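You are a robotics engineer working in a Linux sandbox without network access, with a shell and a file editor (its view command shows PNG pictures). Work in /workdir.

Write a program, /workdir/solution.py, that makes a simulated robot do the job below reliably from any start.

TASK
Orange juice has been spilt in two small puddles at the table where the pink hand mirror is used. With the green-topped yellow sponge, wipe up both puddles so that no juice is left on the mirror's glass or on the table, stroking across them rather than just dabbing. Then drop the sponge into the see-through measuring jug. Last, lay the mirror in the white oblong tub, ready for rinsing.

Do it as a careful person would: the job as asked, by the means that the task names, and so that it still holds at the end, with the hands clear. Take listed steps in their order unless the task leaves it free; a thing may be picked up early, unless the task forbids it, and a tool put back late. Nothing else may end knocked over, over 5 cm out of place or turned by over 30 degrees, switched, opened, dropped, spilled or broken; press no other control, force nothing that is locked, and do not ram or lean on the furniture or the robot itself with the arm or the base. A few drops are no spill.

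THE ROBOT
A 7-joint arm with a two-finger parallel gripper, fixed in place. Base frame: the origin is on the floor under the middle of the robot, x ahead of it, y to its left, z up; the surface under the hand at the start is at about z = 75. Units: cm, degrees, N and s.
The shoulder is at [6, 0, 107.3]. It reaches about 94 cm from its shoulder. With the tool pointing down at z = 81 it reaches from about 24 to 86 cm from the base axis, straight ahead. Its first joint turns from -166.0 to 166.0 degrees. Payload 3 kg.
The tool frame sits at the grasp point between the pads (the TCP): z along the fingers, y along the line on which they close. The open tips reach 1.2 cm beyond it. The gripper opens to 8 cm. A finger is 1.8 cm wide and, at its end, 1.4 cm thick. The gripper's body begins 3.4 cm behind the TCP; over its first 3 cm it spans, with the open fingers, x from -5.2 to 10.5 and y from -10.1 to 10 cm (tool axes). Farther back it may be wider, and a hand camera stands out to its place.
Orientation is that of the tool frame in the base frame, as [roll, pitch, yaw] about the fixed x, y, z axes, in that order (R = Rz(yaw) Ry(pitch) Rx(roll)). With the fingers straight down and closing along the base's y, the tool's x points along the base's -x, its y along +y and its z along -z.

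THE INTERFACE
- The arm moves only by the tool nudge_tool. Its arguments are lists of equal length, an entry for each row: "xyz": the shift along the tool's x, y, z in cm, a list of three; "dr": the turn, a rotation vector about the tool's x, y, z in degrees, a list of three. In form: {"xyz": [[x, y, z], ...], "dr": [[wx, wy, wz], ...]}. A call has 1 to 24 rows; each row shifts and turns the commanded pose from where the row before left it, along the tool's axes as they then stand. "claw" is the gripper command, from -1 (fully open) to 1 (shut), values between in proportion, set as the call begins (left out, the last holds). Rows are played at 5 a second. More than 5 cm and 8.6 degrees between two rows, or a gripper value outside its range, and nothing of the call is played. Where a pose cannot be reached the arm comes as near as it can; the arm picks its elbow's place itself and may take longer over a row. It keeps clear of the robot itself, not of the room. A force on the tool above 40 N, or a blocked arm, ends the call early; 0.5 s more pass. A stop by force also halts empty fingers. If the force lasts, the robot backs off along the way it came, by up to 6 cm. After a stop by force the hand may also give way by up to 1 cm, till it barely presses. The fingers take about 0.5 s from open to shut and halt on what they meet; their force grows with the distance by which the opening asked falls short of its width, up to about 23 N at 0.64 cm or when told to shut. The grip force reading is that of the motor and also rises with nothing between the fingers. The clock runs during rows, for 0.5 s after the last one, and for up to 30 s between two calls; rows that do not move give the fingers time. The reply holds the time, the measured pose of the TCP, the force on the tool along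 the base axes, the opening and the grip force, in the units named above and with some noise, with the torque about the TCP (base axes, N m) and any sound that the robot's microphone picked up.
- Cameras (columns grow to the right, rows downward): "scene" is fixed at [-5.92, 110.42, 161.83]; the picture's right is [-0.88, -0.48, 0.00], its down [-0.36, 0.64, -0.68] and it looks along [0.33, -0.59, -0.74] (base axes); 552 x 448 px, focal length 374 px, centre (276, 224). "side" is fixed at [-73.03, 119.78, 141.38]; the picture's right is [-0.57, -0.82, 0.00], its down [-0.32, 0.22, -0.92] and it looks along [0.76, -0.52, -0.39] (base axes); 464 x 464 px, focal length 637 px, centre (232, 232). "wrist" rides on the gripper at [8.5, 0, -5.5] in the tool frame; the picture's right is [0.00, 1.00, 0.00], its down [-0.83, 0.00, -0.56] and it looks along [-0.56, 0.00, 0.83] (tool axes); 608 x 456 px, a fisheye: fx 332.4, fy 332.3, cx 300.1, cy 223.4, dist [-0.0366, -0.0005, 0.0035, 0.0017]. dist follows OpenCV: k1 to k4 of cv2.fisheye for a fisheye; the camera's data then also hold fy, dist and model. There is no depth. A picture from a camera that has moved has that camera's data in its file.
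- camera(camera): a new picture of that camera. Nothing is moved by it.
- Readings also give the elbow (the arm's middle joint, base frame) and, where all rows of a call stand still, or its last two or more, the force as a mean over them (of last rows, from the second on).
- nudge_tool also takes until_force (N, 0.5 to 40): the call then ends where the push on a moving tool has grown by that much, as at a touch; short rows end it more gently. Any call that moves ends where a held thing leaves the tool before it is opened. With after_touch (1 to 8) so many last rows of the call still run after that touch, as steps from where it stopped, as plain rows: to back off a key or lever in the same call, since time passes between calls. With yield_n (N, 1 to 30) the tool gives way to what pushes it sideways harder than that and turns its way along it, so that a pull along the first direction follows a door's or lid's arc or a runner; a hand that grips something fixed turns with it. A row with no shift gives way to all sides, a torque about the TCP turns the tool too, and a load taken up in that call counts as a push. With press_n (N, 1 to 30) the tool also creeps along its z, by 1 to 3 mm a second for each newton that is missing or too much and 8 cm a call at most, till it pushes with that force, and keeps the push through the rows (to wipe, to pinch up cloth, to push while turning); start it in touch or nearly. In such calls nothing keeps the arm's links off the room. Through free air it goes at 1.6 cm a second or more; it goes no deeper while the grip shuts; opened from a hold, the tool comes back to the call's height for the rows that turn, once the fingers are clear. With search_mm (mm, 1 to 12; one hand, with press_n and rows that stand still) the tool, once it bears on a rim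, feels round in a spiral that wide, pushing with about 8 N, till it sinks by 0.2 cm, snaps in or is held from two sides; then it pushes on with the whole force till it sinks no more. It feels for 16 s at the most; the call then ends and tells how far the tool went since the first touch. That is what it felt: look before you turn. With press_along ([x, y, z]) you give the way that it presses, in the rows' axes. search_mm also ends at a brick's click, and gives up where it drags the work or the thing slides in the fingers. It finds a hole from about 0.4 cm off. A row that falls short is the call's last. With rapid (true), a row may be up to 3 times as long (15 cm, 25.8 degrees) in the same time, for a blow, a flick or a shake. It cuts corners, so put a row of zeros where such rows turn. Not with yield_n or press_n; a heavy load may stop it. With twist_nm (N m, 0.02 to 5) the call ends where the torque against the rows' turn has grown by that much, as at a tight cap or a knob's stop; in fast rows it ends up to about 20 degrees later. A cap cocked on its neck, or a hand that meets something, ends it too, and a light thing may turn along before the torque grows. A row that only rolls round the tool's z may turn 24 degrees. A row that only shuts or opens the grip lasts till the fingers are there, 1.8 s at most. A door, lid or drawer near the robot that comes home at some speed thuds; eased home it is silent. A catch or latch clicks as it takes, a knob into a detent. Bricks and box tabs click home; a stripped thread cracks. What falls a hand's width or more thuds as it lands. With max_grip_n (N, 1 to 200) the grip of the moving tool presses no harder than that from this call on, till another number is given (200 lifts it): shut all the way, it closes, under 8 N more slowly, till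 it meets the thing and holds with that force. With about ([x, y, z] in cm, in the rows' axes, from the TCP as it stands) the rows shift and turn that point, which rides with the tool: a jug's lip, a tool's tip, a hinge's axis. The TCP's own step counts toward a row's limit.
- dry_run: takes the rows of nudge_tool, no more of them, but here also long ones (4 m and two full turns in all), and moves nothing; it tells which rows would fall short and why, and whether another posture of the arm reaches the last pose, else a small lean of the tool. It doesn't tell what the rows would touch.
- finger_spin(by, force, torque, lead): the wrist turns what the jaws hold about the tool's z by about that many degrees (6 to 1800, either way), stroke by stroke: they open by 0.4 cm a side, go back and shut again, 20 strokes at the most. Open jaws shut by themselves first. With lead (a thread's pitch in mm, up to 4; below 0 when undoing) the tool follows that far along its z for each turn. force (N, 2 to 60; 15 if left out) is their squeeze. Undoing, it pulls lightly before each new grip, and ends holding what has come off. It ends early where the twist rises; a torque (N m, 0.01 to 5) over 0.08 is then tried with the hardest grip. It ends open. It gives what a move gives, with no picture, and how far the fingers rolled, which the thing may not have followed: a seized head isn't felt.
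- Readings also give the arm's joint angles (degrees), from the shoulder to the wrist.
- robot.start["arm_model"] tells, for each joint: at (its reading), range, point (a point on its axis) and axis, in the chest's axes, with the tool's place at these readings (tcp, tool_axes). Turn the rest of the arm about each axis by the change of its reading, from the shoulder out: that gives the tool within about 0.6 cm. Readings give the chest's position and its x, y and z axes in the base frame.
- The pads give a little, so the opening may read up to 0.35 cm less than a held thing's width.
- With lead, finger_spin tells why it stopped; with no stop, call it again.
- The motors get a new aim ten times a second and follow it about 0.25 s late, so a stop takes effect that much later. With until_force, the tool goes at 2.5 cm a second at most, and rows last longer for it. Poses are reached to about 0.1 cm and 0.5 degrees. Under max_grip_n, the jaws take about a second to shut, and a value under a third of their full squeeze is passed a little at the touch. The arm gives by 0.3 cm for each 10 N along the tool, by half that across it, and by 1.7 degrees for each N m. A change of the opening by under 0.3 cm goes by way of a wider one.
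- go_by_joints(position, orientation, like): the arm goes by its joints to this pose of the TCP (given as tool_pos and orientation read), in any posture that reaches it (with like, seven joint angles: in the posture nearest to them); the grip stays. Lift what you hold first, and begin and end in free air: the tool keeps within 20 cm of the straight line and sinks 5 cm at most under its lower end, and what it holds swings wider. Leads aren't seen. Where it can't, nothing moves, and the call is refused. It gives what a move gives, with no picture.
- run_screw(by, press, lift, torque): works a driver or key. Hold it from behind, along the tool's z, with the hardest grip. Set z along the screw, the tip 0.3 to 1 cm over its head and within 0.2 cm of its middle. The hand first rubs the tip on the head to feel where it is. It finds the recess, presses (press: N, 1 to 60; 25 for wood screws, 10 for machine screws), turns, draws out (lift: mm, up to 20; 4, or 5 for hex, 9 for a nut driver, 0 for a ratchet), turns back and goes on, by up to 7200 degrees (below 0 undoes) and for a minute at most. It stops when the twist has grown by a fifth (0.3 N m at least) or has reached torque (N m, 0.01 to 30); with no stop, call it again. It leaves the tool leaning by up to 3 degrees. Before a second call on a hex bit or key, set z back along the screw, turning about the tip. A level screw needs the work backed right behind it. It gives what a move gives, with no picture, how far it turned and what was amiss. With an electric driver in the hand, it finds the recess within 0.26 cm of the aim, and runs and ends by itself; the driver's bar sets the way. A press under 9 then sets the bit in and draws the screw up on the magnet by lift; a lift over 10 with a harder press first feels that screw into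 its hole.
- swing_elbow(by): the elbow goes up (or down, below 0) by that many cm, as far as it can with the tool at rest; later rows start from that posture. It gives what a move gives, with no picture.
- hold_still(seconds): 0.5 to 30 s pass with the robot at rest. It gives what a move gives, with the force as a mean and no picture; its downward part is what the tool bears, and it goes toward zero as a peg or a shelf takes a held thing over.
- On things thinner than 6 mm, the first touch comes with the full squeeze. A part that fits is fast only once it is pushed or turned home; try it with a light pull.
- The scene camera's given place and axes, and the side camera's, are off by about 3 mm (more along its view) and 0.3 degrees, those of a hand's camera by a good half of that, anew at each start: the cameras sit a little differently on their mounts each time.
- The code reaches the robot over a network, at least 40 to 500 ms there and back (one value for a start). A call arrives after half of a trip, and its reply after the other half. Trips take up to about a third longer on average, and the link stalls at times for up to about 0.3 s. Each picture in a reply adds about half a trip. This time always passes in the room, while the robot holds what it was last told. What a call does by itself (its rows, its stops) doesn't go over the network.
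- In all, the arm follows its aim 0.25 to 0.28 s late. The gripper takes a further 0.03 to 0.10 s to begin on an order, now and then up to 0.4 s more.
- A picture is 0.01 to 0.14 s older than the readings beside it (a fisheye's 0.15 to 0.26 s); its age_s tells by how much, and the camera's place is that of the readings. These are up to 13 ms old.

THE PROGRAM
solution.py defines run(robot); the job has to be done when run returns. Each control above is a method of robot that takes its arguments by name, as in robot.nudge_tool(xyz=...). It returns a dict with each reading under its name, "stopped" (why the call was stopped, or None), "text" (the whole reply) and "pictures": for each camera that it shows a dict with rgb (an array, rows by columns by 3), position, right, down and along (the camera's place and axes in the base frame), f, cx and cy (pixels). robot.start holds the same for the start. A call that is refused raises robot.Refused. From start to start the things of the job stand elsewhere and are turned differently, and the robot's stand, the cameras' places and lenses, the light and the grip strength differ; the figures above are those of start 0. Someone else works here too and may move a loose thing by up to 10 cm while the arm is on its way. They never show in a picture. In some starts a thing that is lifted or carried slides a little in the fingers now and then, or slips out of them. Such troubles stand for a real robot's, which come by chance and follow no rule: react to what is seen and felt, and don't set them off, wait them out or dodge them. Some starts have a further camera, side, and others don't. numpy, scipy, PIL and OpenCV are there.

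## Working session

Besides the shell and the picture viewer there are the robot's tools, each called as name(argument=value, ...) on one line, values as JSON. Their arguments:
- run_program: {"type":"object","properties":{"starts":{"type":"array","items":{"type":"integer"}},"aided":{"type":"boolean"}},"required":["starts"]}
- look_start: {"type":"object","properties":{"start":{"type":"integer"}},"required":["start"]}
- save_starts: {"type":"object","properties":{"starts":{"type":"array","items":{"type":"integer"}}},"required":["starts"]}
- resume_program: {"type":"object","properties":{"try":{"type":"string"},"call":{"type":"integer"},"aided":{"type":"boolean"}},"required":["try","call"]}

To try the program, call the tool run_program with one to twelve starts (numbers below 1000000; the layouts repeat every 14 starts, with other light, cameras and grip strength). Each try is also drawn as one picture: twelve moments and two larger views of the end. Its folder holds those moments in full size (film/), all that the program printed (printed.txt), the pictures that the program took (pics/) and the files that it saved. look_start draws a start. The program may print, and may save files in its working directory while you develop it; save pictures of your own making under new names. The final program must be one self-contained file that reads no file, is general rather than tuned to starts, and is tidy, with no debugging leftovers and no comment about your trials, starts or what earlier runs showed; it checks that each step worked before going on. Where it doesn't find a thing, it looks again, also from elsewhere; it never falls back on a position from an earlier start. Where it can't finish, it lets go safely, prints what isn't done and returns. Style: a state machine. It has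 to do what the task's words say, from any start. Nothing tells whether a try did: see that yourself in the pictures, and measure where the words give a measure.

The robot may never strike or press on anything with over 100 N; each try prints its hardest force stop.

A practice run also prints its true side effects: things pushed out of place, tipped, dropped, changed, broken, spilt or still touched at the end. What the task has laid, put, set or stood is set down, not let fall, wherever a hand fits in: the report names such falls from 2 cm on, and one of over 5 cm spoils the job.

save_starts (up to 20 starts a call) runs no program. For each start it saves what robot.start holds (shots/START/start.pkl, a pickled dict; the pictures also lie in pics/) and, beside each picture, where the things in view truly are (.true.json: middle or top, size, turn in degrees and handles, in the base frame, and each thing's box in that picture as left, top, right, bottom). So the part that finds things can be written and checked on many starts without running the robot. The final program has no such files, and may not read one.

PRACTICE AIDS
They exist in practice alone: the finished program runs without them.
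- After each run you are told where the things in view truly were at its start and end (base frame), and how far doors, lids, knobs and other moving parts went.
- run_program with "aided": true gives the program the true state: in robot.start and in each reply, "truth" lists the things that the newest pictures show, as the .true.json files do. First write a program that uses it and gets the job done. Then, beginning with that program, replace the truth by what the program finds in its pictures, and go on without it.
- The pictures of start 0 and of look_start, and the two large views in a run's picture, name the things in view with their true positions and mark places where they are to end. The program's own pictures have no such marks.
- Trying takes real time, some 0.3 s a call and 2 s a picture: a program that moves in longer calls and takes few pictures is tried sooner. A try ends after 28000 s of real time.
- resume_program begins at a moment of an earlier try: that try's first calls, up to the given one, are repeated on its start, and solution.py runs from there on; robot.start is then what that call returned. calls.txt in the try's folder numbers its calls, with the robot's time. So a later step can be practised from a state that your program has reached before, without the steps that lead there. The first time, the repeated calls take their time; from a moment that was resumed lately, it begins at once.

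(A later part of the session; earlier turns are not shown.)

```bash
cd /workdir; cat dev/p2_vision.py
```

```text
# ----------------------------------------------------------------------------- finding things

# Hue, its tolerance and the least saturation. The sponge's hues run from yellow to green.
SPONGE_COLOUR = (98, 58, 0.25)
PINK, PALE_PINK, JUICE = (345, 13, 0.19), (345, 25, 0.09), (27, 7, 0.33)
RIM_CAP = 0.05      # an edge counts up to this contrast, so that bold edges don't prevail


class View:
    """One picture, white-balanced, with its camera's geometry. For the hand camera, `tool` is the
    tool's pose and `in_front` are the boxes in its frame that hide the scene."""

    def __init__(self, picture, tool=None, in_front=()):
        self.position = np.array(picture["position"], float)
        self.axes = np.array([picture[name] for name in ("right", "down", "along")], float)
        self.focal = np.array([picture["f"], picture.get("fy", picture["f"])])
        self.centre = np.array([picture["cx"], picture["cy"]])
        self.fisheye = picture["dist"] if picture.get("model") == "fisheye" else None
        rgb = picture["rgb"].astype(np.float32)
        grey = rgb.mean(2)
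        lit = (grey > 20) & (rgb.max(2) < 245)
        self.rgb = rgb / np.median(rgb[lit] / grey[lit][:, None], axis=0)
        self.log_grey = np.log(grey + 8)
        self.white_level = np.percentile(self.log_grey[lit], 90)
        self.hsv = cv2.cvtColor(cv2.GaussianBlur(self.rgb, (0, 0), 0.6) / 255, cv2.COLOR_RGB2HSV)
        self.usable = np.ones(grey.shape, np.float32)
        if tool is not None:
            self.usable = self._unhidden(tool, in_front)

    def _distortion(self, theta):
        return 1 + sum(k * theta ** (2 * n + 2) for n, k in enumerate(self.fisheye))

    def _unhidden(self, tool, boxes, shrink=4):
        """Which pixels of the fisheye picture look past the hand and the lens's dark corners."""
        rows, columns = self.log_grey.shape
        pixels = np.dstack(np.meshgrid(np.arange(0, columns, shrink), np.arange(0, rows, shrink)))
        rays = self.rays(pixels + (shrink - 1) / 2)
        hidden = rays @ self.axes[2] < 0.455
        for box in boxes:
            corners = np.array(box) - tool.to_local(self.position)
            ends = corners[:, None, None] / (rays @ tool.matrix + 1e-9)
            hidden |= np.maximum(ends.min(0).max(-1), 0) < ends.max(0).min(-1)
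        hidden = cv2.dilate(hidden.astype(np.float32), np.ones((5, 5)))
        return 1 - cv2.resize(hidden, (columns, rows))

    def rays(self, pixels):
        """The directions in which these pixels of the fisheye picture look."""
        flat = (pixels - self.centre) / self.focal
        bent = np.linalg.norm(flat, axis=-1, keepdims=True) + 1e-9
        theta = bent / self._distortion(bent / self._distortion(bent))
        return np.concatenate([flat / bent * np.sin(theta), np.cos(theta)], -1) @ self.axes

    def project(self, points):
        local = (np.asarray(points, float) - self.position) @ self.axes.T
        if self.fisheye is None:
            scale = 1 / np.maximum(local[..., 2:], 1e-3)
        else:
            off_axis = np.linalg.norm(local[..., :2], axis=-1, keepdims=True) + 1e-9
            theta = np.arctan2(off_axis, local[..., 2:])
            scale = theta * self._distortion(theta) / off_axis
        return self.centre + self.focal * scale * local[..., :2]

    def sample(self, image, points):
        """The image's values at base-frame points, and whether each point is in sight."""
        pixels = self.project(points)
        if pixels.ndim == 3:
            pixels = pixels.astype(np.float32)
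            return (cv2.remap(image, pixels, None, cv2.INTER_LINEAR, None, cv2.BORDER_REPLICATE),
                    cv2.remap(self.usable, pixels, None, cv2.INTER_LINEAR) > 0.99)
        where = pixels.T[::-1]
        return (map_coordinates(image, where, order=1, mode="nearest"),
                map_coordinates(self.usable, where, order=1) > 0.99)

    def blank_out(self, pixels):
        self.usable *= 1 - cv2.dilate(np.float32(pixels), np.ones((13, 13)))

    def mask(self, colour):
        hue, saturation, value = cv2.split(self.hsv)
        middle, tolerance, least = colour
        found = (np.abs(wrap(hue - middle)) < tolerance) & (saturation > least) & (value > 0.06)
        return found.astype(np.float32)


class Patch:
    """A square of the table as a raster, whose columns run along x and whose rows along y."""

    def __init__(self, centre, half, cell):
        steps = np.arange(-half, half + cell / 2, cell)
        self.cell = cell
        self.xy = np.dstack(np.meshgrid(steps, steps)) + np.asarray(centre[:2], float)

    def plan(self, view, image, z):
        return view.sample(image, at_height(self.xy, z))

    def share(self, views, colour, z):
        """For each cell, the share of those views that see it which show the colour."""
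        plans = [self.plan(view, view.mask(colour), z) for view in views]
        return (sum(mask * seen for mask, seen in plans)
                / np.maximum(sum(seen * 1.0 for _, seen in plans), 1))

    def blobs(self, mask, least_area, join=0.0):
        """The cells' places for each connected part of the mask, the largest part first."""
        size = 2 * int(join / self.cell / 2) + 1
        grown = cv2.dilate(mask.astype(np.uint8), np.ones((size, size)))
        count, labels = cv2.connectedComponents(grown)
        areas = np.bincount(labels[mask], minlength=count) * self.cell ** 2
        return [self.xy[mask & (labels == n)] for n in np.argsort(-areas) if areas[n] >= least_area]

    def peak(self, score):
        return self.xy[np.unravel_index(np.argmax(score), score.shape)].copy()


def climb(score, start, steps):
    """The local maximum of `score` near `start`, and its value."""
    start = np.array(start, float)
    simplex = np.vstack([start, start + np.diag(steps)])
    best = minimize(lambda x: -score(x), start, method="Nelder-Mead",
                    options={"initial_simplex": simplex, "xatol": 0.02, "fatol": 1.0})
    return best.x, -best.fun


def outline_contrast(view, mask, points, normals, reach):
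    """For each outline point in sight: the mask just inside it, less the mask just outside."""
    inside, seen_inside = view.sample(mask, points - reach * normals)
    outside, seen_outside = view.sample(mask, points + reach * normals)
    return (inside - outside)[seen_inside & seen_outside]


def soft_mask(view, colour):
    return cv2.GaussianBlur(view.mask(colour), (0, 0), 1.5)


def sponge_silhouette(view, spot):
    """The outline of a box on the table, cast onto the table from the camera."""
    corners = spot.to_base(np.array([[1, 1], [1, -1], [-1, -1], [-1, 1]])
                           * (np.array(spot.size[:2]) / 2 - 0.05))
    eye = view.position
    stretch = [(eye[2] - TABLE) / (eye[2] - TABLE - z) for z in (0.15, spot.size[2] - 0.15)]
    cast = np.vstack([eye[:2] + (corners - eye[:2]) * s for s in stretch])
    hull = cv2.convexHull(cast.astype(np.float32))[:, 0].astype(float)
    edges = np.roll(hull, -1, axis=0) - hull
    ends = np.cumsum(np.linalg.norm(edges, axis=1))
    along = (np.arange(64) + 0.5) / 64 * ends[-1]
    edge = np.searchsorted(ends, along)
    tangents = edges[edge] / np.linalg.norm(edges[edge], axis=1, keepdims=True)
    points = hull[edge] + edges[edge] - tangents * (ends[edge] - along)[:, None]
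    return at_height(points, TABLE), at_height(tangents[:, ::-1] * [1, -1], 0)


def find_sponge(views, centre, half):
    """The sponge, lying on any of its faces, as a Spot whose size ends with its height."""
    patch = Patch(centre, half, 0.3)
    masks = [soft_mask(view, SPONGE_COLOUR) for view in views]

    def fit(pose, size, reach):
        spot = Spot(pose[:2], pose[2], size)
        contrast = np.concatenate([
            outline_contrast(view, mask, *sponge_silhouette(view, spot), reach)
            for view, mask in zip(views, masks)])
        return contrast.sum() / max(len(contrast), 48)

    length, width, thick = SPONGE
    best, best_fit = None, 0.4
    for blob in patch.blobs(patch.share(views, SPONGE_COLOUR, TABLE + 2) > 0.5, 12)[:3]:
        if len(blob) * patch.cell ** 2 > 160:
            continue
        for size in (SPONGE, (length, thick, width), (width, thick, length)):
            starts = [np.append(blob.mean(0), yaw) for yaw in range(0, 180, 15)]
            pose = max(starts, key=lambda p: fit(p, size, 1.0))
            for reach in (1.0, 0.3):
                pose, quality = climb(lambda p: fit(p, size, reach), pose, (reach, reach, 6))
            if quality > best_fit:
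                best, best_fit = Spot(pose[:2], pose[2], size), quality
    return best


def find_mirror(views, centre, half, z=TABLE + 0.8):
    """The mirror lying flat, as a Spot whose yaw points from the handle to the head."""
    patch = Patch(centre, half, 0.25)
    pink = patch.share(views, PINK, z).astype(np.float32)
    offsets = np.linalg.norm(Patch((0, 0), 7.5, patch.cell).xy, axis=2)
    frame, beyond = np.abs(offsets - HEAD_RADIUS + 0.3) < 0.3, np.abs(offsets - 6.9) < 0.4
    heads = cv2.filter2D(pink, -1, frame / frame.sum() - beyond / beyond.sum())
    head = patch.peak(heads)
    masks = [soft_mask(view, PINK) for view in views]
    points, normals = mirror_outline()

    def fit(pose, reach):
        spot = Spot(pose[:2] - HEAD_AT * unit(pose[2]), pose[2])
        outline = at_height(spot.to_base(points), z), at_height(normals @ spot.axes, 0)
        contrast = np.concatenate([outline_contrast(view, mask, *outline, reach)
                                   for view, mask in zip(views, masks)])
        return contrast.sum() / max(len(contrast), 0.7 * len(points))

    pose = max((np.append(head, yaw) for yaw in range(0, 360, 4)), key=lambda p: fit(p, 0.6))
    pose, quality = climb(lambda p: fit(p, 0.3), pose, (0.3, 0.3, 2))
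    return Spot(pose[:2] - HEAD_AT * unit(pose[2]), pose[2]) if quality > 0.3 else None


def fit_mirror(views, blob):
    """The frame in space at which the mirror explains the pink round these places, or None."""
    points, normals = mirror_outline()
    rim = at_height((points - 0.3 * normals)[::3] * [-1, 1], 0)
    clues = []
    for view in views:
        pink = (view.mask(PINK) > 0) & (view.usable > 0.99)
        rays = view.rays(np.argwhere(pink)[:, ::-1])
        spots = view.position[:2] + rays[:, :2] / rays[:, 2:] * (MID_TUB - view.position[2])
        rays = rays[KDTree(blob).query(spots)[0] < 1]
        if len(rays) > 200:
            to_pink = distance_transform_edt(~pink) / view.focal[0]
            clues.append((view, rays[::len(rays) // 80], to_pink))
    clues = sorted(clues, key=lambda clue: np.linalg.norm(clue[0].position[:2] - blob.mean(0)))[:3]

    def misfits(guess):
        """How far pink pixels are from the mirror, and how far its rim is from pink pixels."""
        frame, errors = Pose(guess[:3], *guess[3:]), []
        matrix, points = frame.matrix, frame.to_base(rim)
        for view, rays, to_pink in clues:
            eye, ways = (view.position - frame.xyz) @ matrix, rays @ matrix
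            hits = (eye - ways * eye[2] / ways[:, 2:])[:, :2] * [-1, 1]
            errors.append(np.maximum(mirror_distance(hits) * np.abs(ways[:, 2]) - 0.1, 0))
            angles, seen = view.sample(to_pink, points)
            errors.append(angles * np.linalg.norm(points - view.position, axis=1) * seen)
        return np.concatenate(errors)

    if len(clues) < 2:
        return None
    starts = [np.array([*blob.mean(0), MID_TUB, heading, lean, 0])
              for heading in range(0, 360, 20) for lean in (0, -35)]
    starts.sort(key=lambda start: np.minimum(misfits(start), 3).sum())
    best = min((least_squares(misfits, start, loss="cauchy", f_scale=0.4, max_nfev=40,
                              x_scale=[1, 1, 1, 8, 8, 12]) for start in starts[:8]),
               key=lambda fit: fit.cost)
    return Pose(best.x[:3], *best.x[3:]) if np.mean(best.fun < 0.3) > 0.8 else None


def find_any_mirror(views, centre, half):
    """The mirror, which may lie flat or lean on something, in views from at least two sides."""
    patch = Patch(centre, half + MIRROR_LENGTH / 2, 0.3)
    for blob in patch.blobs(patch.share(views, PINK, MID_TUB) > 0, 15, join=2)[:3]:
        frame = fit_mirror(views, blob)
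        if frame is None:
            continue
        if frame.to_base(at_height(mirror_outline()[0] * [-1, 1], 0))[:, 2].max() < TABLE + 2.6:
            return find_mirror(views, frame.xyz, 15)
        return Spot(frame.xyz[:2], frame.heading, tilt=frame)
    return None


def head_of(mirror):
    return mirror.to_base([HEAD_AT, 0])


def find_puddle(views, centre, half, mirror):
    """The puddle on the table, as a Spot whose size is its radius."""
    if mirror is None:
        return None
    patch = Patch(centre, half, 0.25)
    juice = patch.share(views, JUICE, TABLE) > 0.5
    juice &= np.linalg.norm(patch.xy - head_of(mirror), axis=2) > HEAD_RADIUS
    for blob in patch.blobs(juice, 6):
        middle, extent = cv2.minEnclosingCircle(blob.astype(np.float32))
        if extent < 6 and len(blob) * patch.cell ** 2 > 0.4 * np.pi * extent ** 2:
            return Spot(np.array(middle), size=(extent,))
    return None


def find_traces(view, centre, reach, z):
    """The places within `reach` that show drops or a film of juice, as an array of points."""
    patch = Patch(centre, reach + 1, 0.08)
    rgb, seen = patch.plan(view, view.rgb, z)
    sponge = cv2.morphologyEx(patch.plan(view, view.mask(SPONGE_COLOUR), z)[0], cv2.MORPH_OPEN,
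                              np.ones((5, 5)))
    seen &= cv2.dilate(sponge, np.ones((25, 25))) < 0.5
    seen &= np.linalg.norm(patch.xy - centre, axis=2) < reach
    tinged = np.zeros_like(seen)
    for blur, least in ((1.2, 0.07), (5, 0.036)):
        red, green, blue = cv2.split(cv2.GaussianBlur(rgb, (0, 0), blur))
        tinged |= (green - blue > least * (green + 15)) & (red - green > 0.6 * (green - blue))
    return patch.xy[tinged & seen]


def silhouette(view, parts):
    """The pixels that convex parts (arrays of base-frame points) cover."""
    drawn = np.zeros(view.usable.shape, np.uint8)
    for part in parts:
        corners = np.round(np.clip(view.project(part), -2000, 2000) * 16).astype(np.int32)
        cv2.fillConvexPoly(drawn, cv2.convexHull(corners), 1, shift=4)
    return drawn > 0


def fit_held(view, tool, colour, in_sight, parts_for, guesses, steps):
    """The arguments of `parts_for` that best explain this colour in the fingers, or None."""
    def drawn(guess):
        return silhouette(view, [tool.to_base(part) for part in parts_for(*guess)])

    mask = binary_fill_holes(view.mask(colour) > 0)
    near = cv2.dilate(np.uint8(np.any([drawn(guess) for guess in guesses], 0)), np.ones((81, 81)))
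    counted = in_sight & (near > 0) & (mask | (view.hsv[..., 2] > 0.1))     # the dark tells nothing

    def overlap(guess):
        shape = drawn(guess)
        both, either = (np.count_nonzero(part & counted) for part in (shape & mask, shape | mask))
        return both / max(either, 1)

    seat, quality = climb(overlap, max(guesses, key=overlap), steps)
    return tuple(seat[:2]) if quality > 0.6 else None


def find_held_sponge(view, tool, size):
    """How far the sponge has slid along and down in the fingers, or None."""
    parts_for = partial(held_sponge_parts, np.subtract(size, (0.5, 0.3, 0.0)))
    return fit_held(view, tool, SPONGE_COLOUR, view.usable > 0.99, parts_for, [(0, 0)], (0.8, 0.4))


def find_held_mirror(view, tool):
    """Where the fingers hold the mirror, from its middle, and by how much it droops, or None.
    It hangs in front of the fingers, and sheen pales it."""
    guesses = [(HANDLE_GRIP, droop, 0, 0) for droop in range(40, 110, 4)]
    return fit_held(view, tool, PALE_PINK, True, held_mirror_parts, guesses, (0.7, 3, 0.3, 0.2))


def ring_score(view, patch):
    """For each cell, how fully a thin dark ring like that of the jug's floor surrounds it."""
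    plan, seen = patch.plan(view, view.log_grey, JUG_RING_Z)
    plan = cv2.GaussianBlur(plan, (0, 0), 0.6)

    def shifted(image, by):
        move = np.float32([[1, 0, -by[0] / patch.cell], [0, 1, -by[1] / patch.cell]])
        return cv2.warpAffine(image, move, image.shape[::-1], borderMode=cv2.BORDER_REPLICATE)

    lines = []
    for across in circle(24)[:12] * 0.3:
        before, after = shifted(plan, -across), shifted(plan, across)
        darker = (before + after) / 2 - plan - 0.2 * np.abs(after - before)
        lines.append(seen * np.clip(darker / 0.025, -0.6, 1))
    return sum(shifted(lines[(n + 1) // 2 % 12], JUG_RING_RADIUS * normal)
               for n, normal in enumerate(circle(48))) / 48


def find_jug(views, centre, half):
    """The see-through jug, by the ring round its floor, in the view that shows it best."""
    patch = Patch(centre, half + JUG_RING_RADIUS + 1, 0.15)
    score = np.max([ring_score(view, patch) for view in views], axis=0)
    return Spot(patch.peak(cv2.GaussianBlur(score, (0, 0), 0.6))) if score.max() > 0.6 else None


def sharp_part(view):
    """The picture's log brightness without its soft shades and shadows."""
    return cv2.GaussianBlur(view.log_grey, (0, 0), 0.7) - cv2.GaussianBlur(view.log_grey, (0, 0), 2)


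def scan_for_tub(views, centre, half):
    """The poses at which a white rectangle of the tub's size has the clearest four sides."""
    patch = Patch(centre, half + 16, 0.3)
    size = patch.xy.shape[:2]
    plans = []
    for view in views:
        plan, seen = patch.plan(view, sharp_part(view), TUB_RIM)
        slope = [cv2.Sobel(plan, cv2.CV_32F, dx, 1 - dx, ksize=1) for dx in (1, 0)]
        dark = patch.plan(view, view.log_grey, TUB_RIM)[0] < view.white_level - 0.75
        plans.append((slope, seen.astype(np.float32), dark))
    count = sum(seen for _, seen, _ in plans)
    hidden, count = np.float32(count == 0), np.maximum(count, 1)
    unlike_tub = sum(seen * dark for _, seen, dark in plans) / count + 0.4 * hidden
    edges = {yaw: sum(seen * np.minimum(np.abs(gx * np.float32(unit(yaw)[0])
                                               + gy * np.float32(unit(yaw)[1])), RIM_CAP)
                      for (gx, gy), seen, _ in plans) / count for yaw in range(0, 180, 3)}
    long, short = np.round(TUB_HALF / patch.cell).astype(int)
    best = []
    for yaw in edges:
        turn = cv2.getRotationMatrix2D(((size[1] - 1) / 2, (size[0] - 1) / 2), yaw, 1)
        across = cv2.warpAffine(edges[(yaw + 90) % 180] - edges[yaw], turn, size)
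        unknown = cv2.warpAffine(hidden, turn, size) * RIM_CAP / 6
        sides = cv2.blur(unknown + across, (2 * long - 10, 3))
        ends = cv2.blur(unknown - across, (3, 2 * short - 10))
        four = [np.roll(sides, short, 0), np.roll(sides, -short, 0),
                np.roll(ends, long, 1), np.roll(ends, -long, 1)]
        inside = cv2.warpAffine(unlike_tub, turn, size, borderValue=1)
        white = cv2.blur(inside, (2 * long, 2 * short)) < 0.25
        score = np.float32(np.prod(np.maximum(four, RIM_CAP / 20), axis=0) ** 0.25 * white)
        peaks = (score == cv2.dilate(score, np.ones((7, 7)))) & (score > 0.7 * score.max())
        middles = Spot(np.array(centre[:2]), yaw).to_base(patch.xy[peaks] - centre[:2])
        best += [(value, (*middle, yaw)) for value, middle in zip(score[peaks], middles)]
    return [pose for _, pose in sorted(best, reverse=True)[:10]]


def find_tub(views, centre, half, expected=None):
    """The white tub, by the outline of its rim. An expected Spot is tried as well."""
    points, normals = tub_outline()
    side = np.round(bearing(normals.T) / 90 + 0.01).astype(int) % 4
    images = [sharp_part(view) for view in views]
    steps = np.linspace(-0.35, 0.35, 5)[:, None, None]

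    def rim_edges(pose, clutter_weight):
        """For each point of the rim: how clear an edge runs through it, and if it is in sight."""
        spot = Spot(pose[:2], pose[2])
        rim, across = at_height(spot.to_base(points), TUB_RIM), at_height(normals @ spot.axes, 0)
        crosses = np.array([rim + steps * across, rim + steps * across[:, [1, 0, 2]] * [1, -1, 0]])
        total, count = np.zeros(len(points)), np.zeros(len(points))
        for view, image in zip(views, images):
            values, seen = view.sample(image, crosses.reshape(10, -1, 3))
            edge, clutter = np.minimum(np.ptp(values.reshape(2, 5, -1), axis=1) / 0.08, 1)
            total += seen.all(0) * (edge - clutter_weight * clutter)
            count += seen.all(0)
        return total / np.maximum(count, 1), count > 0

    def refine(start, clutter_weight):
        def fit(pose):
            edge, seen = rim_edges(pose, clutter_weight)
            return edge.sum() / max(seen.sum(), 0.7 * len(points))
        return climb(fit, start, (0.3, 0.3, 1.5))[0]

    def quality(pose):
        """High only where each of the four sides is either clear or hidden."""
        edge, seen = (np.bincount(side, values) for values in rim_edges(pose, 1))
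        return np.prod(np.maximum((edge + 2) / (seen + 8), 0.02)) ** 0.25

    starts = scan_for_tub(views, centre, half)
    starts += [(*expected.xy, expected.yaw)] if expected else []
    best = max((refine(start, 1) for start in starts), key=quality, default=None)
    if best is None or quality(best) < 0.3:
        return None
    x, y, yaw = refine(best, 0)
    return Spot(np.array([x, y]), yaw)


def sponge_in_jug(views, jug):
    """Whether the sponge shows within the jug's mouth only, and not as if lying on the table."""
    patch = Patch(jug.xy, 14, 0.3)
    sponge = patch.share(views, SPONGE_COLOUR, TABLE + 7) > 0.5
    inside = np.linalg.norm(patch.xy - jug.xy, axis=2) < JUG_RADIUS + 0.5
    areas = [np.count_nonzero(sponge & part) * patch.cell ** 2 for part in (inside, ~inside)]
    lying = find_sponge(views, jug.xy, 14)
    return areas[0] > max(10, 3 * areas[1]) and not (lying and lying.size == SPONGE)


def mirror_in_tub(mirror, tub):
    """Whether all of the mirror is within the tub's walls and below its rim."""
    outline = mirror_outline()[0]
    points = (mirror.tilt.to_base(at_height(outline * [-1, 1], 0)) if mirror.tilt
              else at_height(mirror.to_base(outline), TABLE))
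    within = rounded_box_distance(tub.to_local(points), TUB_HALF, TUB_CORNER).max() < 1.2
    return within and points[:, 2].max() < TUB_RIM - 1
```

```bash
cd /workdir; cat dev/p3_arm.py dev/p4_plan.py
```

```text
# ----------------------------------------------------------------------------- moving the arm

OPEN = 8.0
ROWS_PER_CALL, LONGEST_STEP, WIDEST_TURN = 24, 4.5, 8.0
WRIST_RANGE = (-209.0, 119.0)       # of the last joint, which is about azimuth less heading


class Setback(Exception):
    """A step didn't work out and may be tried again."""


def claw_for(opening):
    return 1 - 2 * opening / OPEN


def gap(first, second):
    """How far two poses are apart, with 5 degrees of heading counting as a cm."""
    return np.linalg.norm(first.xyz - second.xyz) + abs(wrap(first.heading - second.heading)) / 5


def blend(first, second, share):
    return Pose(*(getattr(first, name) * (1 - share) + getattr(second, name) * share
                  for name in ("xyz", "heading", "lean", "roll")))


def swing(first, second):
    """Poses from one to the other, on a curve round the arm's first joint."""
    start, turn = azimuth(first.xyz), wrap(azimuth(second.xyz) - azimuth(first.xyz))
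    count = int(max(abs(turn) / 20, abs(second.lean - first.lean) / 10,
                    abs(second.heading - first.heading) / 45)) + 1
    distances = np.linspace(radius(first.xyz), radius(second.xyz), count + 1)
    return [blend(first, second, n / count).at(polar(distances[n], start + turn * n / count))
            for n in range(1, count + 1)]


def subdivide(poses, step, turn):
    """The poses after the first one, with as many in between as the step and turn ask for."""
    fine = []
    for first, second in zip(poses, poses[1:]):
        angles = [getattr(second, a) - getattr(first, a) for a in ("heading", "lean", "roll")]
        count = np.ceil(max(np.linalg.norm(second.xyz - first.xyz) / step,
                            np.abs(angles).sum() / turn) - 0.01)
        fine += [blend(first, second, (n + 1) / count) for n in range(int(count))]
    return fine


def rows_along(poses):
    pairs = list(zip(poses, poses[1:]))
    return {"xyz": [a.to_local(b.xyz).tolist() for a, b in pairs],
            "dr": [Rotation.from_matrix(a.matrix.T @ b.matrix).as_rotvec(degrees=True).tolist()
                   for a, b in pairs]}


def headings_like(heading, place):
    """The ways of winding the wrist to this heading at that place, the least wound first."""
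    low, high = WRIST_RANGE
    wind = wrap(azimuth(place) - heading - (low + high) / 2) + (low + high) / 2
    winds = [wind] + [w for w in (wind - 360, wind + 360) if low - 45 < w < high + 45]
    return [azimuth(place) - w for w in winds]


class Arm:
    """The robot's controls in terms of Poses. Headings count whole turns, as the wrist does.
    `check_hold` is called after each move, and raises a Setback if a held thing is gone."""

    def __init__(self, robot, check_hold):
        self.robot, self.check_hold = robot, check_hold
        self.reading = robot.start
        self.heading = azimuth(robot.start["tool_pos"]) - robot.start["joint angles"][6]

    @property
    def pose(self):
        matrix = Rotation.from_euler("xyz", self.reading["orientation"], degrees=True).as_matrix()
        pose = Pose.from_matrix(self.reading["tool_pos"], matrix)
        return replace(pose, heading=self.heading + wrap(pose.heading - self.heading))

    @property
    def opening(self):
        return self.reading["gripper_width"]

    def way_through(self, poses, step, turn=WIDEST_TURN):
        return [self.pose] + subdivide([self.pose] + list(poses), step, turn)

    def reaches(self, poses):
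        way = self.way_through(poses, 40, 90)
        if len(way) > ROWS_PER_CALL + 1:
            way = [way[n] for n in np.linspace(0, len(way) - 1, ROWS_PER_CALL + 1).astype(int)]
        try:
            return len(way) < 2 or "would fall short" not in self.robot.dry_run(**rows_along(way))
        except self.robot.Refused:
            return False

    def move(self, poses, step=LONGEST_STEP, **options):
        """Go through the poses; with `until_force`, only as far as the first touch."""
        way = self.way_through(poses, step)
        while len(way) > 1:
            part = way[:ROWS_PER_CALL + 1]
            self.reading = self.robot.nudge_tool(**rows_along(part), **options)
            here, stopped = self.pose, self.reading["stopped"]
            reached = int(np.argmin([gap(pose, here) for pose in part]))
            self.heading = part[reached].heading
            self.check_hold()
            if stopped and "left the tool" in stopped:      # it has only shifted in the fingers
                way = self.way_through(way[reached + 1:] or way[-1:], step)
            elif stopped and "until_force" in options:
                return
            elif stopped or gap(part[-1], here) > 2.5:
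                raise Setback(f"the arm didn't get there ({stopped or 'out of reach'})")
            else:
                way = way[ROWS_PER_CALL:]

    def stand(self, rows, **options):
        still = [[0, 0, 0]] * rows
        self.reading = self.robot.nudge_tool(xyz=still, dr=still, **options)
        self.check_hold()

    def set_opening(self, opening):
        self.stand(4, claw=claw_for(opening))

    def look(self):
        """A picture from the hand camera, once the arm is at rest."""
        self.reading = self.robot.hold_still(seconds=0.5)
        self.check_hold()
        picture = self.robot.camera(camera="wrist")["pictures"]["wrist"]
        return View(picture, self.pose, hand_boxes(self.opening))


# ----------------------------------------------------------------------------- planning

HANDLE_OPENING, RELEASE_OPENING = 5.6, 4.2
CARRY_HEIGHT = TUB_RIM + MIRROR_LENGTH / 2 - HANDLE_GRIP + 3    # of the TCP, with the mirror
NO_LOAD = np.empty((0, 3))


def hand_points(opening, spacing=1.5):
    return box_points(hand_boxes(opening) + [CAMERA_BOX], spacing)


def raising_arc(grip, slope):
    """Poses that raise the mirror's handle from that slope, round its head's tip, and lift it."""
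    length = MIRROR_LENGTH / 2 - HANDLE_GRIP
    arc = [grip]
    for share in (0.2, 0.4, 0.6, 0.8, 1):
        cos, sin = unit(slope + share * max(70 - slope, 0)) * (length + share) - unit(slope) * length
        arc.append(grip.at(grip.xyz[:2] - cos * unit(grip.heading), grip.xyz[2] + sin))
    return arc + [arc[-1].at(z=arc[-1].xyz[2] + 3)]


def laying_way(tub, skew, grip, hang):
    """Poses that bring the mirror, hanging at the slope `hang`, down into the tub. The hand first
    goes back round the head's tip, which so cannot jam on the floor, and then slides it forward."""
    length, hand = MIRROR_LENGTH / 2 - grip, hand_points(RELEASE_OPENING, 0.8)
    landing, home = -1.8, MIRROR_LENGTH / 2 + 0.3

    def resting(tip, slope, lift=0):
        """The pose for the mirror at that slope with its tip there, tilted as the reach needs."""
        along = tip - length * unit(slope)[0]
        outward = unit(azimuth(tub.to_base([along, 0])) - tub.yaw - skew)
        for tilt in range(40):
            pose = Pose(np.zeros(3), tub.yaw + skew, *(tilt * outward))
            head, hanging = (pose.to_base(held_mirror_parts(grip, angle + pose.lean)[0])
                             for angle in (slope, min(slope, hang)))
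            offset = tub.axes[0] @ pose.to_base(PIVOT)[:2], tub.axes[1] @ hanging.mean(0)[:2]
            pose = pose.at(tub.to_base(np.subtract([along, 0], offset)),
                           TUB_FLOOR - head[:, 2].min() + lift)
            if pose.stretch <= MAX_STRETCH:
                break
        return pose

    def clears_rim(slope):
        points = resting(home, slope).to_base(hand)
        wall = np.abs(rounded_box_distance(tub.to_local(points), TUB_HALF, TUB_CORNER))
        return points[wall < 0.7, 2].min(initial=np.inf) > TUB_RIM + 0.25

    last = next(filter(clears_rim, np.arange(6, 21, 0.5)), 21)
    return ([resting(landing, 85, lift=9.5)] + [resting(landing, s) for s in range(85, 44, -10)]
            + [resting(landing + 6, 35)] + [resting(home, s) for s in (25, last + 2, last)])


class Planner:
    """What is known of the table and of the held thing, and the poses that follow from it."""

    def __init__(self, arm):
        self.arm = arm
        self.at = {}            # the Spot at which each thing was last seen
        self.load = NO_LOAD     # points on the held thing, in the tool frame

    def body(self):
        return np.vstack([hand_points(self.arm.opening), self.load])

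    def clearances(self, points, hollow=False):
        """How far the points keep from the tub and jug, and from where the jug's handle may be.
        The tub counts as solid, unless it is said to be hollow."""
        hard = soft = np.inf
        if "tub" in self.at:
            sideways = rounded_box_distance(self.at["tub"].to_local(points), TUB_HALF, TUB_CORNER)
            sideways = np.abs(sideways) - 0.4 if hollow else sideways - 0.15
            hard = prism_distance(sideways, points[:, 2] - TUB_RIM).min()
        if "jug" in self.at:
            sideways = np.linalg.norm(self.at["jug"].to_local(points), axis=1)
            hard = min(hard, prism_distance(sideways - JUG_RADIUS, points[:, 2] - JUG_RIM).min())
            soft = prism_distance(sideways - JUG_HANDLE_REACH, points[:, 2] - JUG_RIM).min()
        return hard, soft

    def crowding(self, points, margin, hollow=False):
        """A cost for coming near the tub or the jug, endless for touching them."""
        hard, soft = self.clearances(points, hollow)
        if hard < 0:
            return np.inf
        return 10 * max(0, margin - hard) + 0.3 * max(0, 3 - hard) + max(0, margin - soft)

    def route(self, goal):
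        """Poses that lead to the goal, as low as the things on the table allow."""
        here, body = self.arm.pose, self.body()
        for height in np.arange(min(here.xyz[2], goal.xyz[2], 116), 118, 2.0):
            start, end = (pose.at(z=max(pose.xyz[2], height)) for pose in (here, goal))
            way = [pose.drawn_in() for pose in [start] + swing(start, end)]
            points = np.vstack([pose.to_base(body) for pose in way[:1] + subdivide(way, 4, 15)])
            if min(self.clearances(points)) > 2 and points[:, 2].min() > TABLE + 5:
                break
        return way + [goal]

    def cheapest(self, options, what):
        """Of (cost, poses) options, the poses of the cheapest one that the arm can go through."""
        for cost, poses in sorted(options, key=lambda option: option[0])[:40]:
            if cost < np.inf and self.arm.reaches(self.route(poses[0]) + poses[1:]):
                return poses
        raise Setback(f"the hand can't get {what}")

    def viewpoint(self, target, back, left, height, lean=-5, turn=0):
        """A pose with the hand camera there, or as near as the arm reaches."""
        heading = azimuth(target) + turn
        camera = at_height(Spot(np.asarray(target), heading).to_base([-back, left]), height)
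        pose = Pose(None, heading, lean).placing(HAND_CAMERA, camera).drawn_in()
        return self.cheapest([(abs(out - 1), [pose.at(pose.xyz[:2] + out * unit(azimuth(pose.xyz)))])
                              for out in (0, 5, -5, 10, -10, 15)], "a view")[0]

    def sponge_grip(self):
        """A pose for gripping the sponge: a square one at its middle if the hand has room."""
        sponge, hand, options = self.at["sponge"], hand_points(OPEN), []
        headings = [h for yaw in (0, 180) for h in headings_like(sponge.yaw + yaw, sponge.xy)]
        for heading, roll, rise, shift in product(headings, (0, -6, 6, -12, 12, -18, 18),
                                                  (0, 0.3, 0.6, 0.9), (0, -2, 2)):
            middle = sponge.xy + shift * unit(heading)
            grip = Pose(None, heading, 0, roll).placing(
                [0, 0, 0.7], at_height(middle, TABLE + sponge.size[2] - SPONGE_BITE - 0.7 + rise))
            grip = grip.tilted_out()
            points = grip.to_base(hand)
            if points[:, 2].min() > TABLE + 0.15:
                cost = (self.crowding(points, 0.8) + abs(roll) / 3 + 3 * rise + abs(shift)
                        + abs(azimuth(sponge.xy) - heading + 45) / 150)
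                options.append((cost, [grip.backed(10), grip]))
        return self.cheapest(options, "at the sponge")[-1]

    def resting_place(self, near):
        """A pose that sets the held sponge on the table, where the hand has room round it."""
        hand, options = hand_points(OPEN), []
        for distance, way, wind in product((0, 3, 6, 9), circle(12), range(-90, 90, 30)):
            xy = near + distance * way
            pose = Pose(at_height(xy, TABLE + self.load[:, 2].max()), azimuth(xy) - wind)
            room = min(mirror_distance(self.at["mirror"].to_local(xy)),
                       np.linalg.norm(xy - self.at["puddle"].xy) - 4)
            cost = (self.crowding(pose.to_base(hand), 2.5) + 5 * max(0, 7 - room) + distance / 4
                    + abs(pose.heading - self.arm.pose.heading) / 200)
            options.append((cost, [pose.backed(6), pose]))
        return self.cheapest(options, "the sponge down")[-1]

    def stroke_ends(self, centre, level, reach):
        """The ends of a broadside stroke over this place that keeps clear of the other things."""
        body = np.vstack([self.body() + [lane, 0, 0] for lane in (-1.2, 1.2)])
        middle = at_height(centre, level + self.load[:, 2].max())

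        def rated(heading, left):
            pose = Pose(middle, heading).at(centre + left * unit(heading + 90))
            points = pose.to_base(body)
            low = points[points[:, 2] < TABLE + MIRROR_THICK - 0.1]
            nearest = mirror_distance(self.at["mirror"].to_local(low)).min(initial=np.inf)
            return self.crowding(points, 1.5) + 5 * max(0, 1 - nearest) - abs(left), pose

        options = []
        for wind in range(-190, 101, 10):
            heading = azimuth(centre) - wind
            (first_cost, first), (last_cost, last) = (
                min((rated(heading, side * (reach - less)) for less in range(4)),
                    key=lambda entry: entry[0]) for side in (-1, 1))
            cost = first_cost + last_cost + rated(heading, 0)[0] + abs(wind) / 150
            options.append((cost, [first.backed(3), first, last]))
        return self.cheapest(options, "at the juice")[1:]

    def over_jug(self, heading, lean):
        """The pose that holds the sponge just in the jug's mouth, with the hand above the rim."""
        pose = Pose(None, heading, lean).placing(self.load.mean(0), at_height(self.at["jug"].xy, 0))
        rise = max(JUG_RIM + 1.2 - pose.to_base(hand_points(OPEN))[:, 2].min(),
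                   JUG_RIM - 1.5 - pose.to_base(self.load)[:, 2].min())
        return pose.at(z=pose.xyz[2] + rise)

    def above_jug(self):
        """A pose that holds the sponge on end a little above the jug."""
        on_end, options = self.at["sponge"].size[2] == SPONGE[0], []
        for wind, lean in product(range(-150, 121, 30), (0,) if on_end else (-75, -60)):
            pose = self.over_jug(azimuth(self.at["jug"].xy) - wind, lean)
            cost = abs(abs(wind) - 90) + abs(wind - 90) / 10 + 10 * lean
            options.append((cost, [pose.at(z=pose.xyz[2] + 5), pose]))
        return self.cheapest(options, "over the jug")[0]

    def handle_grips(self, mirror):
        """The (cost, pose) options for gripping this mirror's handle, if the hand has room."""
        if mirror.tilt is None:
            pivot = at_height(mirror.to_base([HANDLE_GRIP, 0]), TABLE + MIRROR_THICK / 2)
            grips = [(0, Pose(None, mirror.yaw).placing(PIVOT, pivot))]
        else:
            across = mirror.tilt.matrix[:, 1]
            grips = [(abs(shift) + abs(lean) / 10 + 3 * (1 - share),
                      Pose(None, bearing(across) - 90, lean, share * np.degrees(np.arcsin(across[2])))
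                      .placing(PIVOT, mirror.tilt.to_base([shift - HANDLE_GRIP, 0, 0])))
                     for shift, lean, share in product((0, 1, -1, -2.5), (0, 15, 30), (1, 0.5, 0))]
        hand, options = hand_points(HANDLE_OPENING, 0.7), []
        for cost, grip in grips:
            cost += self.crowding(grip.to_base(hand), 0.6, hollow=True)
            if cost < np.inf and grip.stretch < MAX_STRETCH + 1:
                options += [(cost + 5 * rank, replace(grip, heading=heading))
                            for rank, heading in enumerate(headings_like(grip.heading, grip.xyz))]
        return options

    def mirror_grip(self):
        return self.cheapest([(cost, [grip.backed(10)] + self.raising(grip))
                              for cost, grip in self.handle_grips(self.at["mirror"])],
                             "at the mirror")[1]

    def raising(self, grip):
        tilt = self.at["mirror"].tilt
        slope = np.degrees(np.arcsin(tilt.matrix[2, 0])) if tilt else 0
        return [pose.drawn_in() for pose in raising_arc(grip, max(slope, 0))]

    def dragging(self, home):
        """The ends of a stroke of the fingertips that draws the flat mirror toward `home`, to
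        where the hand has room to grip it."""
        mirror, hand = self.at["mirror"], hand_points(0)
        outline = at_height(mirror.to_base(mirror_outline()[0][::3]), TABLE)

        def rated(shift):
            moved = replace(mirror, xy=mirror.xy + shift)
            room = min(self.clearances(outline + at_height(shift * share, 0))[0] for share in (0.5, 1))
            grip = min([20] + [cost for cost, _ in self.handle_grips(moved)])
            return grip + 5 * max(0, 2 - room) + np.linalg.norm(moved.xy - home) / 4

        shift = min((far * way for far in (5, 10) for way in circle(16)), key=rated)
        options = []
        for along, wind, lean in product((3, 6, 9, 0, -4, -8), range(-180, 91, 15), (0, -12)):
            spot = at_height(mirror.to_base([along, 0]), TABLE + MIRROR_THICK)
            first = Pose(None, azimuth(spot) - wind, lean).placing([0, 0, FINGER_TIP], spot)
            last = first.at(first.xyz[:2] + shift)
            cost = sum(self.crowding(blend(first, last, share).to_base(hand), 1)
                       for share in (0, 0.5, 1)) + abs(along - 3) / 2 - lean / 6 + abs(wind) / 150
            options.append((cost, [first.backed(3), first, last]))
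        return self.cheapest(options, "at the mirror")[1:]

    def tub_outward(self):
        """The tub, with its yaw pointing away from the robot."""
        tub = self.at["tub"]
        return replace(tub, yaw=azimuth(tub.xy) + wrap(tub.yaw - azimuth(tub.xy), 180))

    def above_tub(self):
        """A pose from which the hand camera sees the tub's rim round the hanging mirror."""
        tub = self.tub_outward()
        return Pose(at_height(tub.to_base([-5, 0]), CARRY_HEIGHT), tub.yaw, -3).drawn_in()

    def laying(self, grip, hang):
        ways = {skew: laying_way(self.tub_outward(), skew, grip, hang) for skew in (0, -5, 5)}
        return self.cheapest([(way[-1].xyz[2] + (abs(skew) + abs(way[-1].roll)) / 15, way)
                              for skew, way in ways.items()], "into the tub")
```

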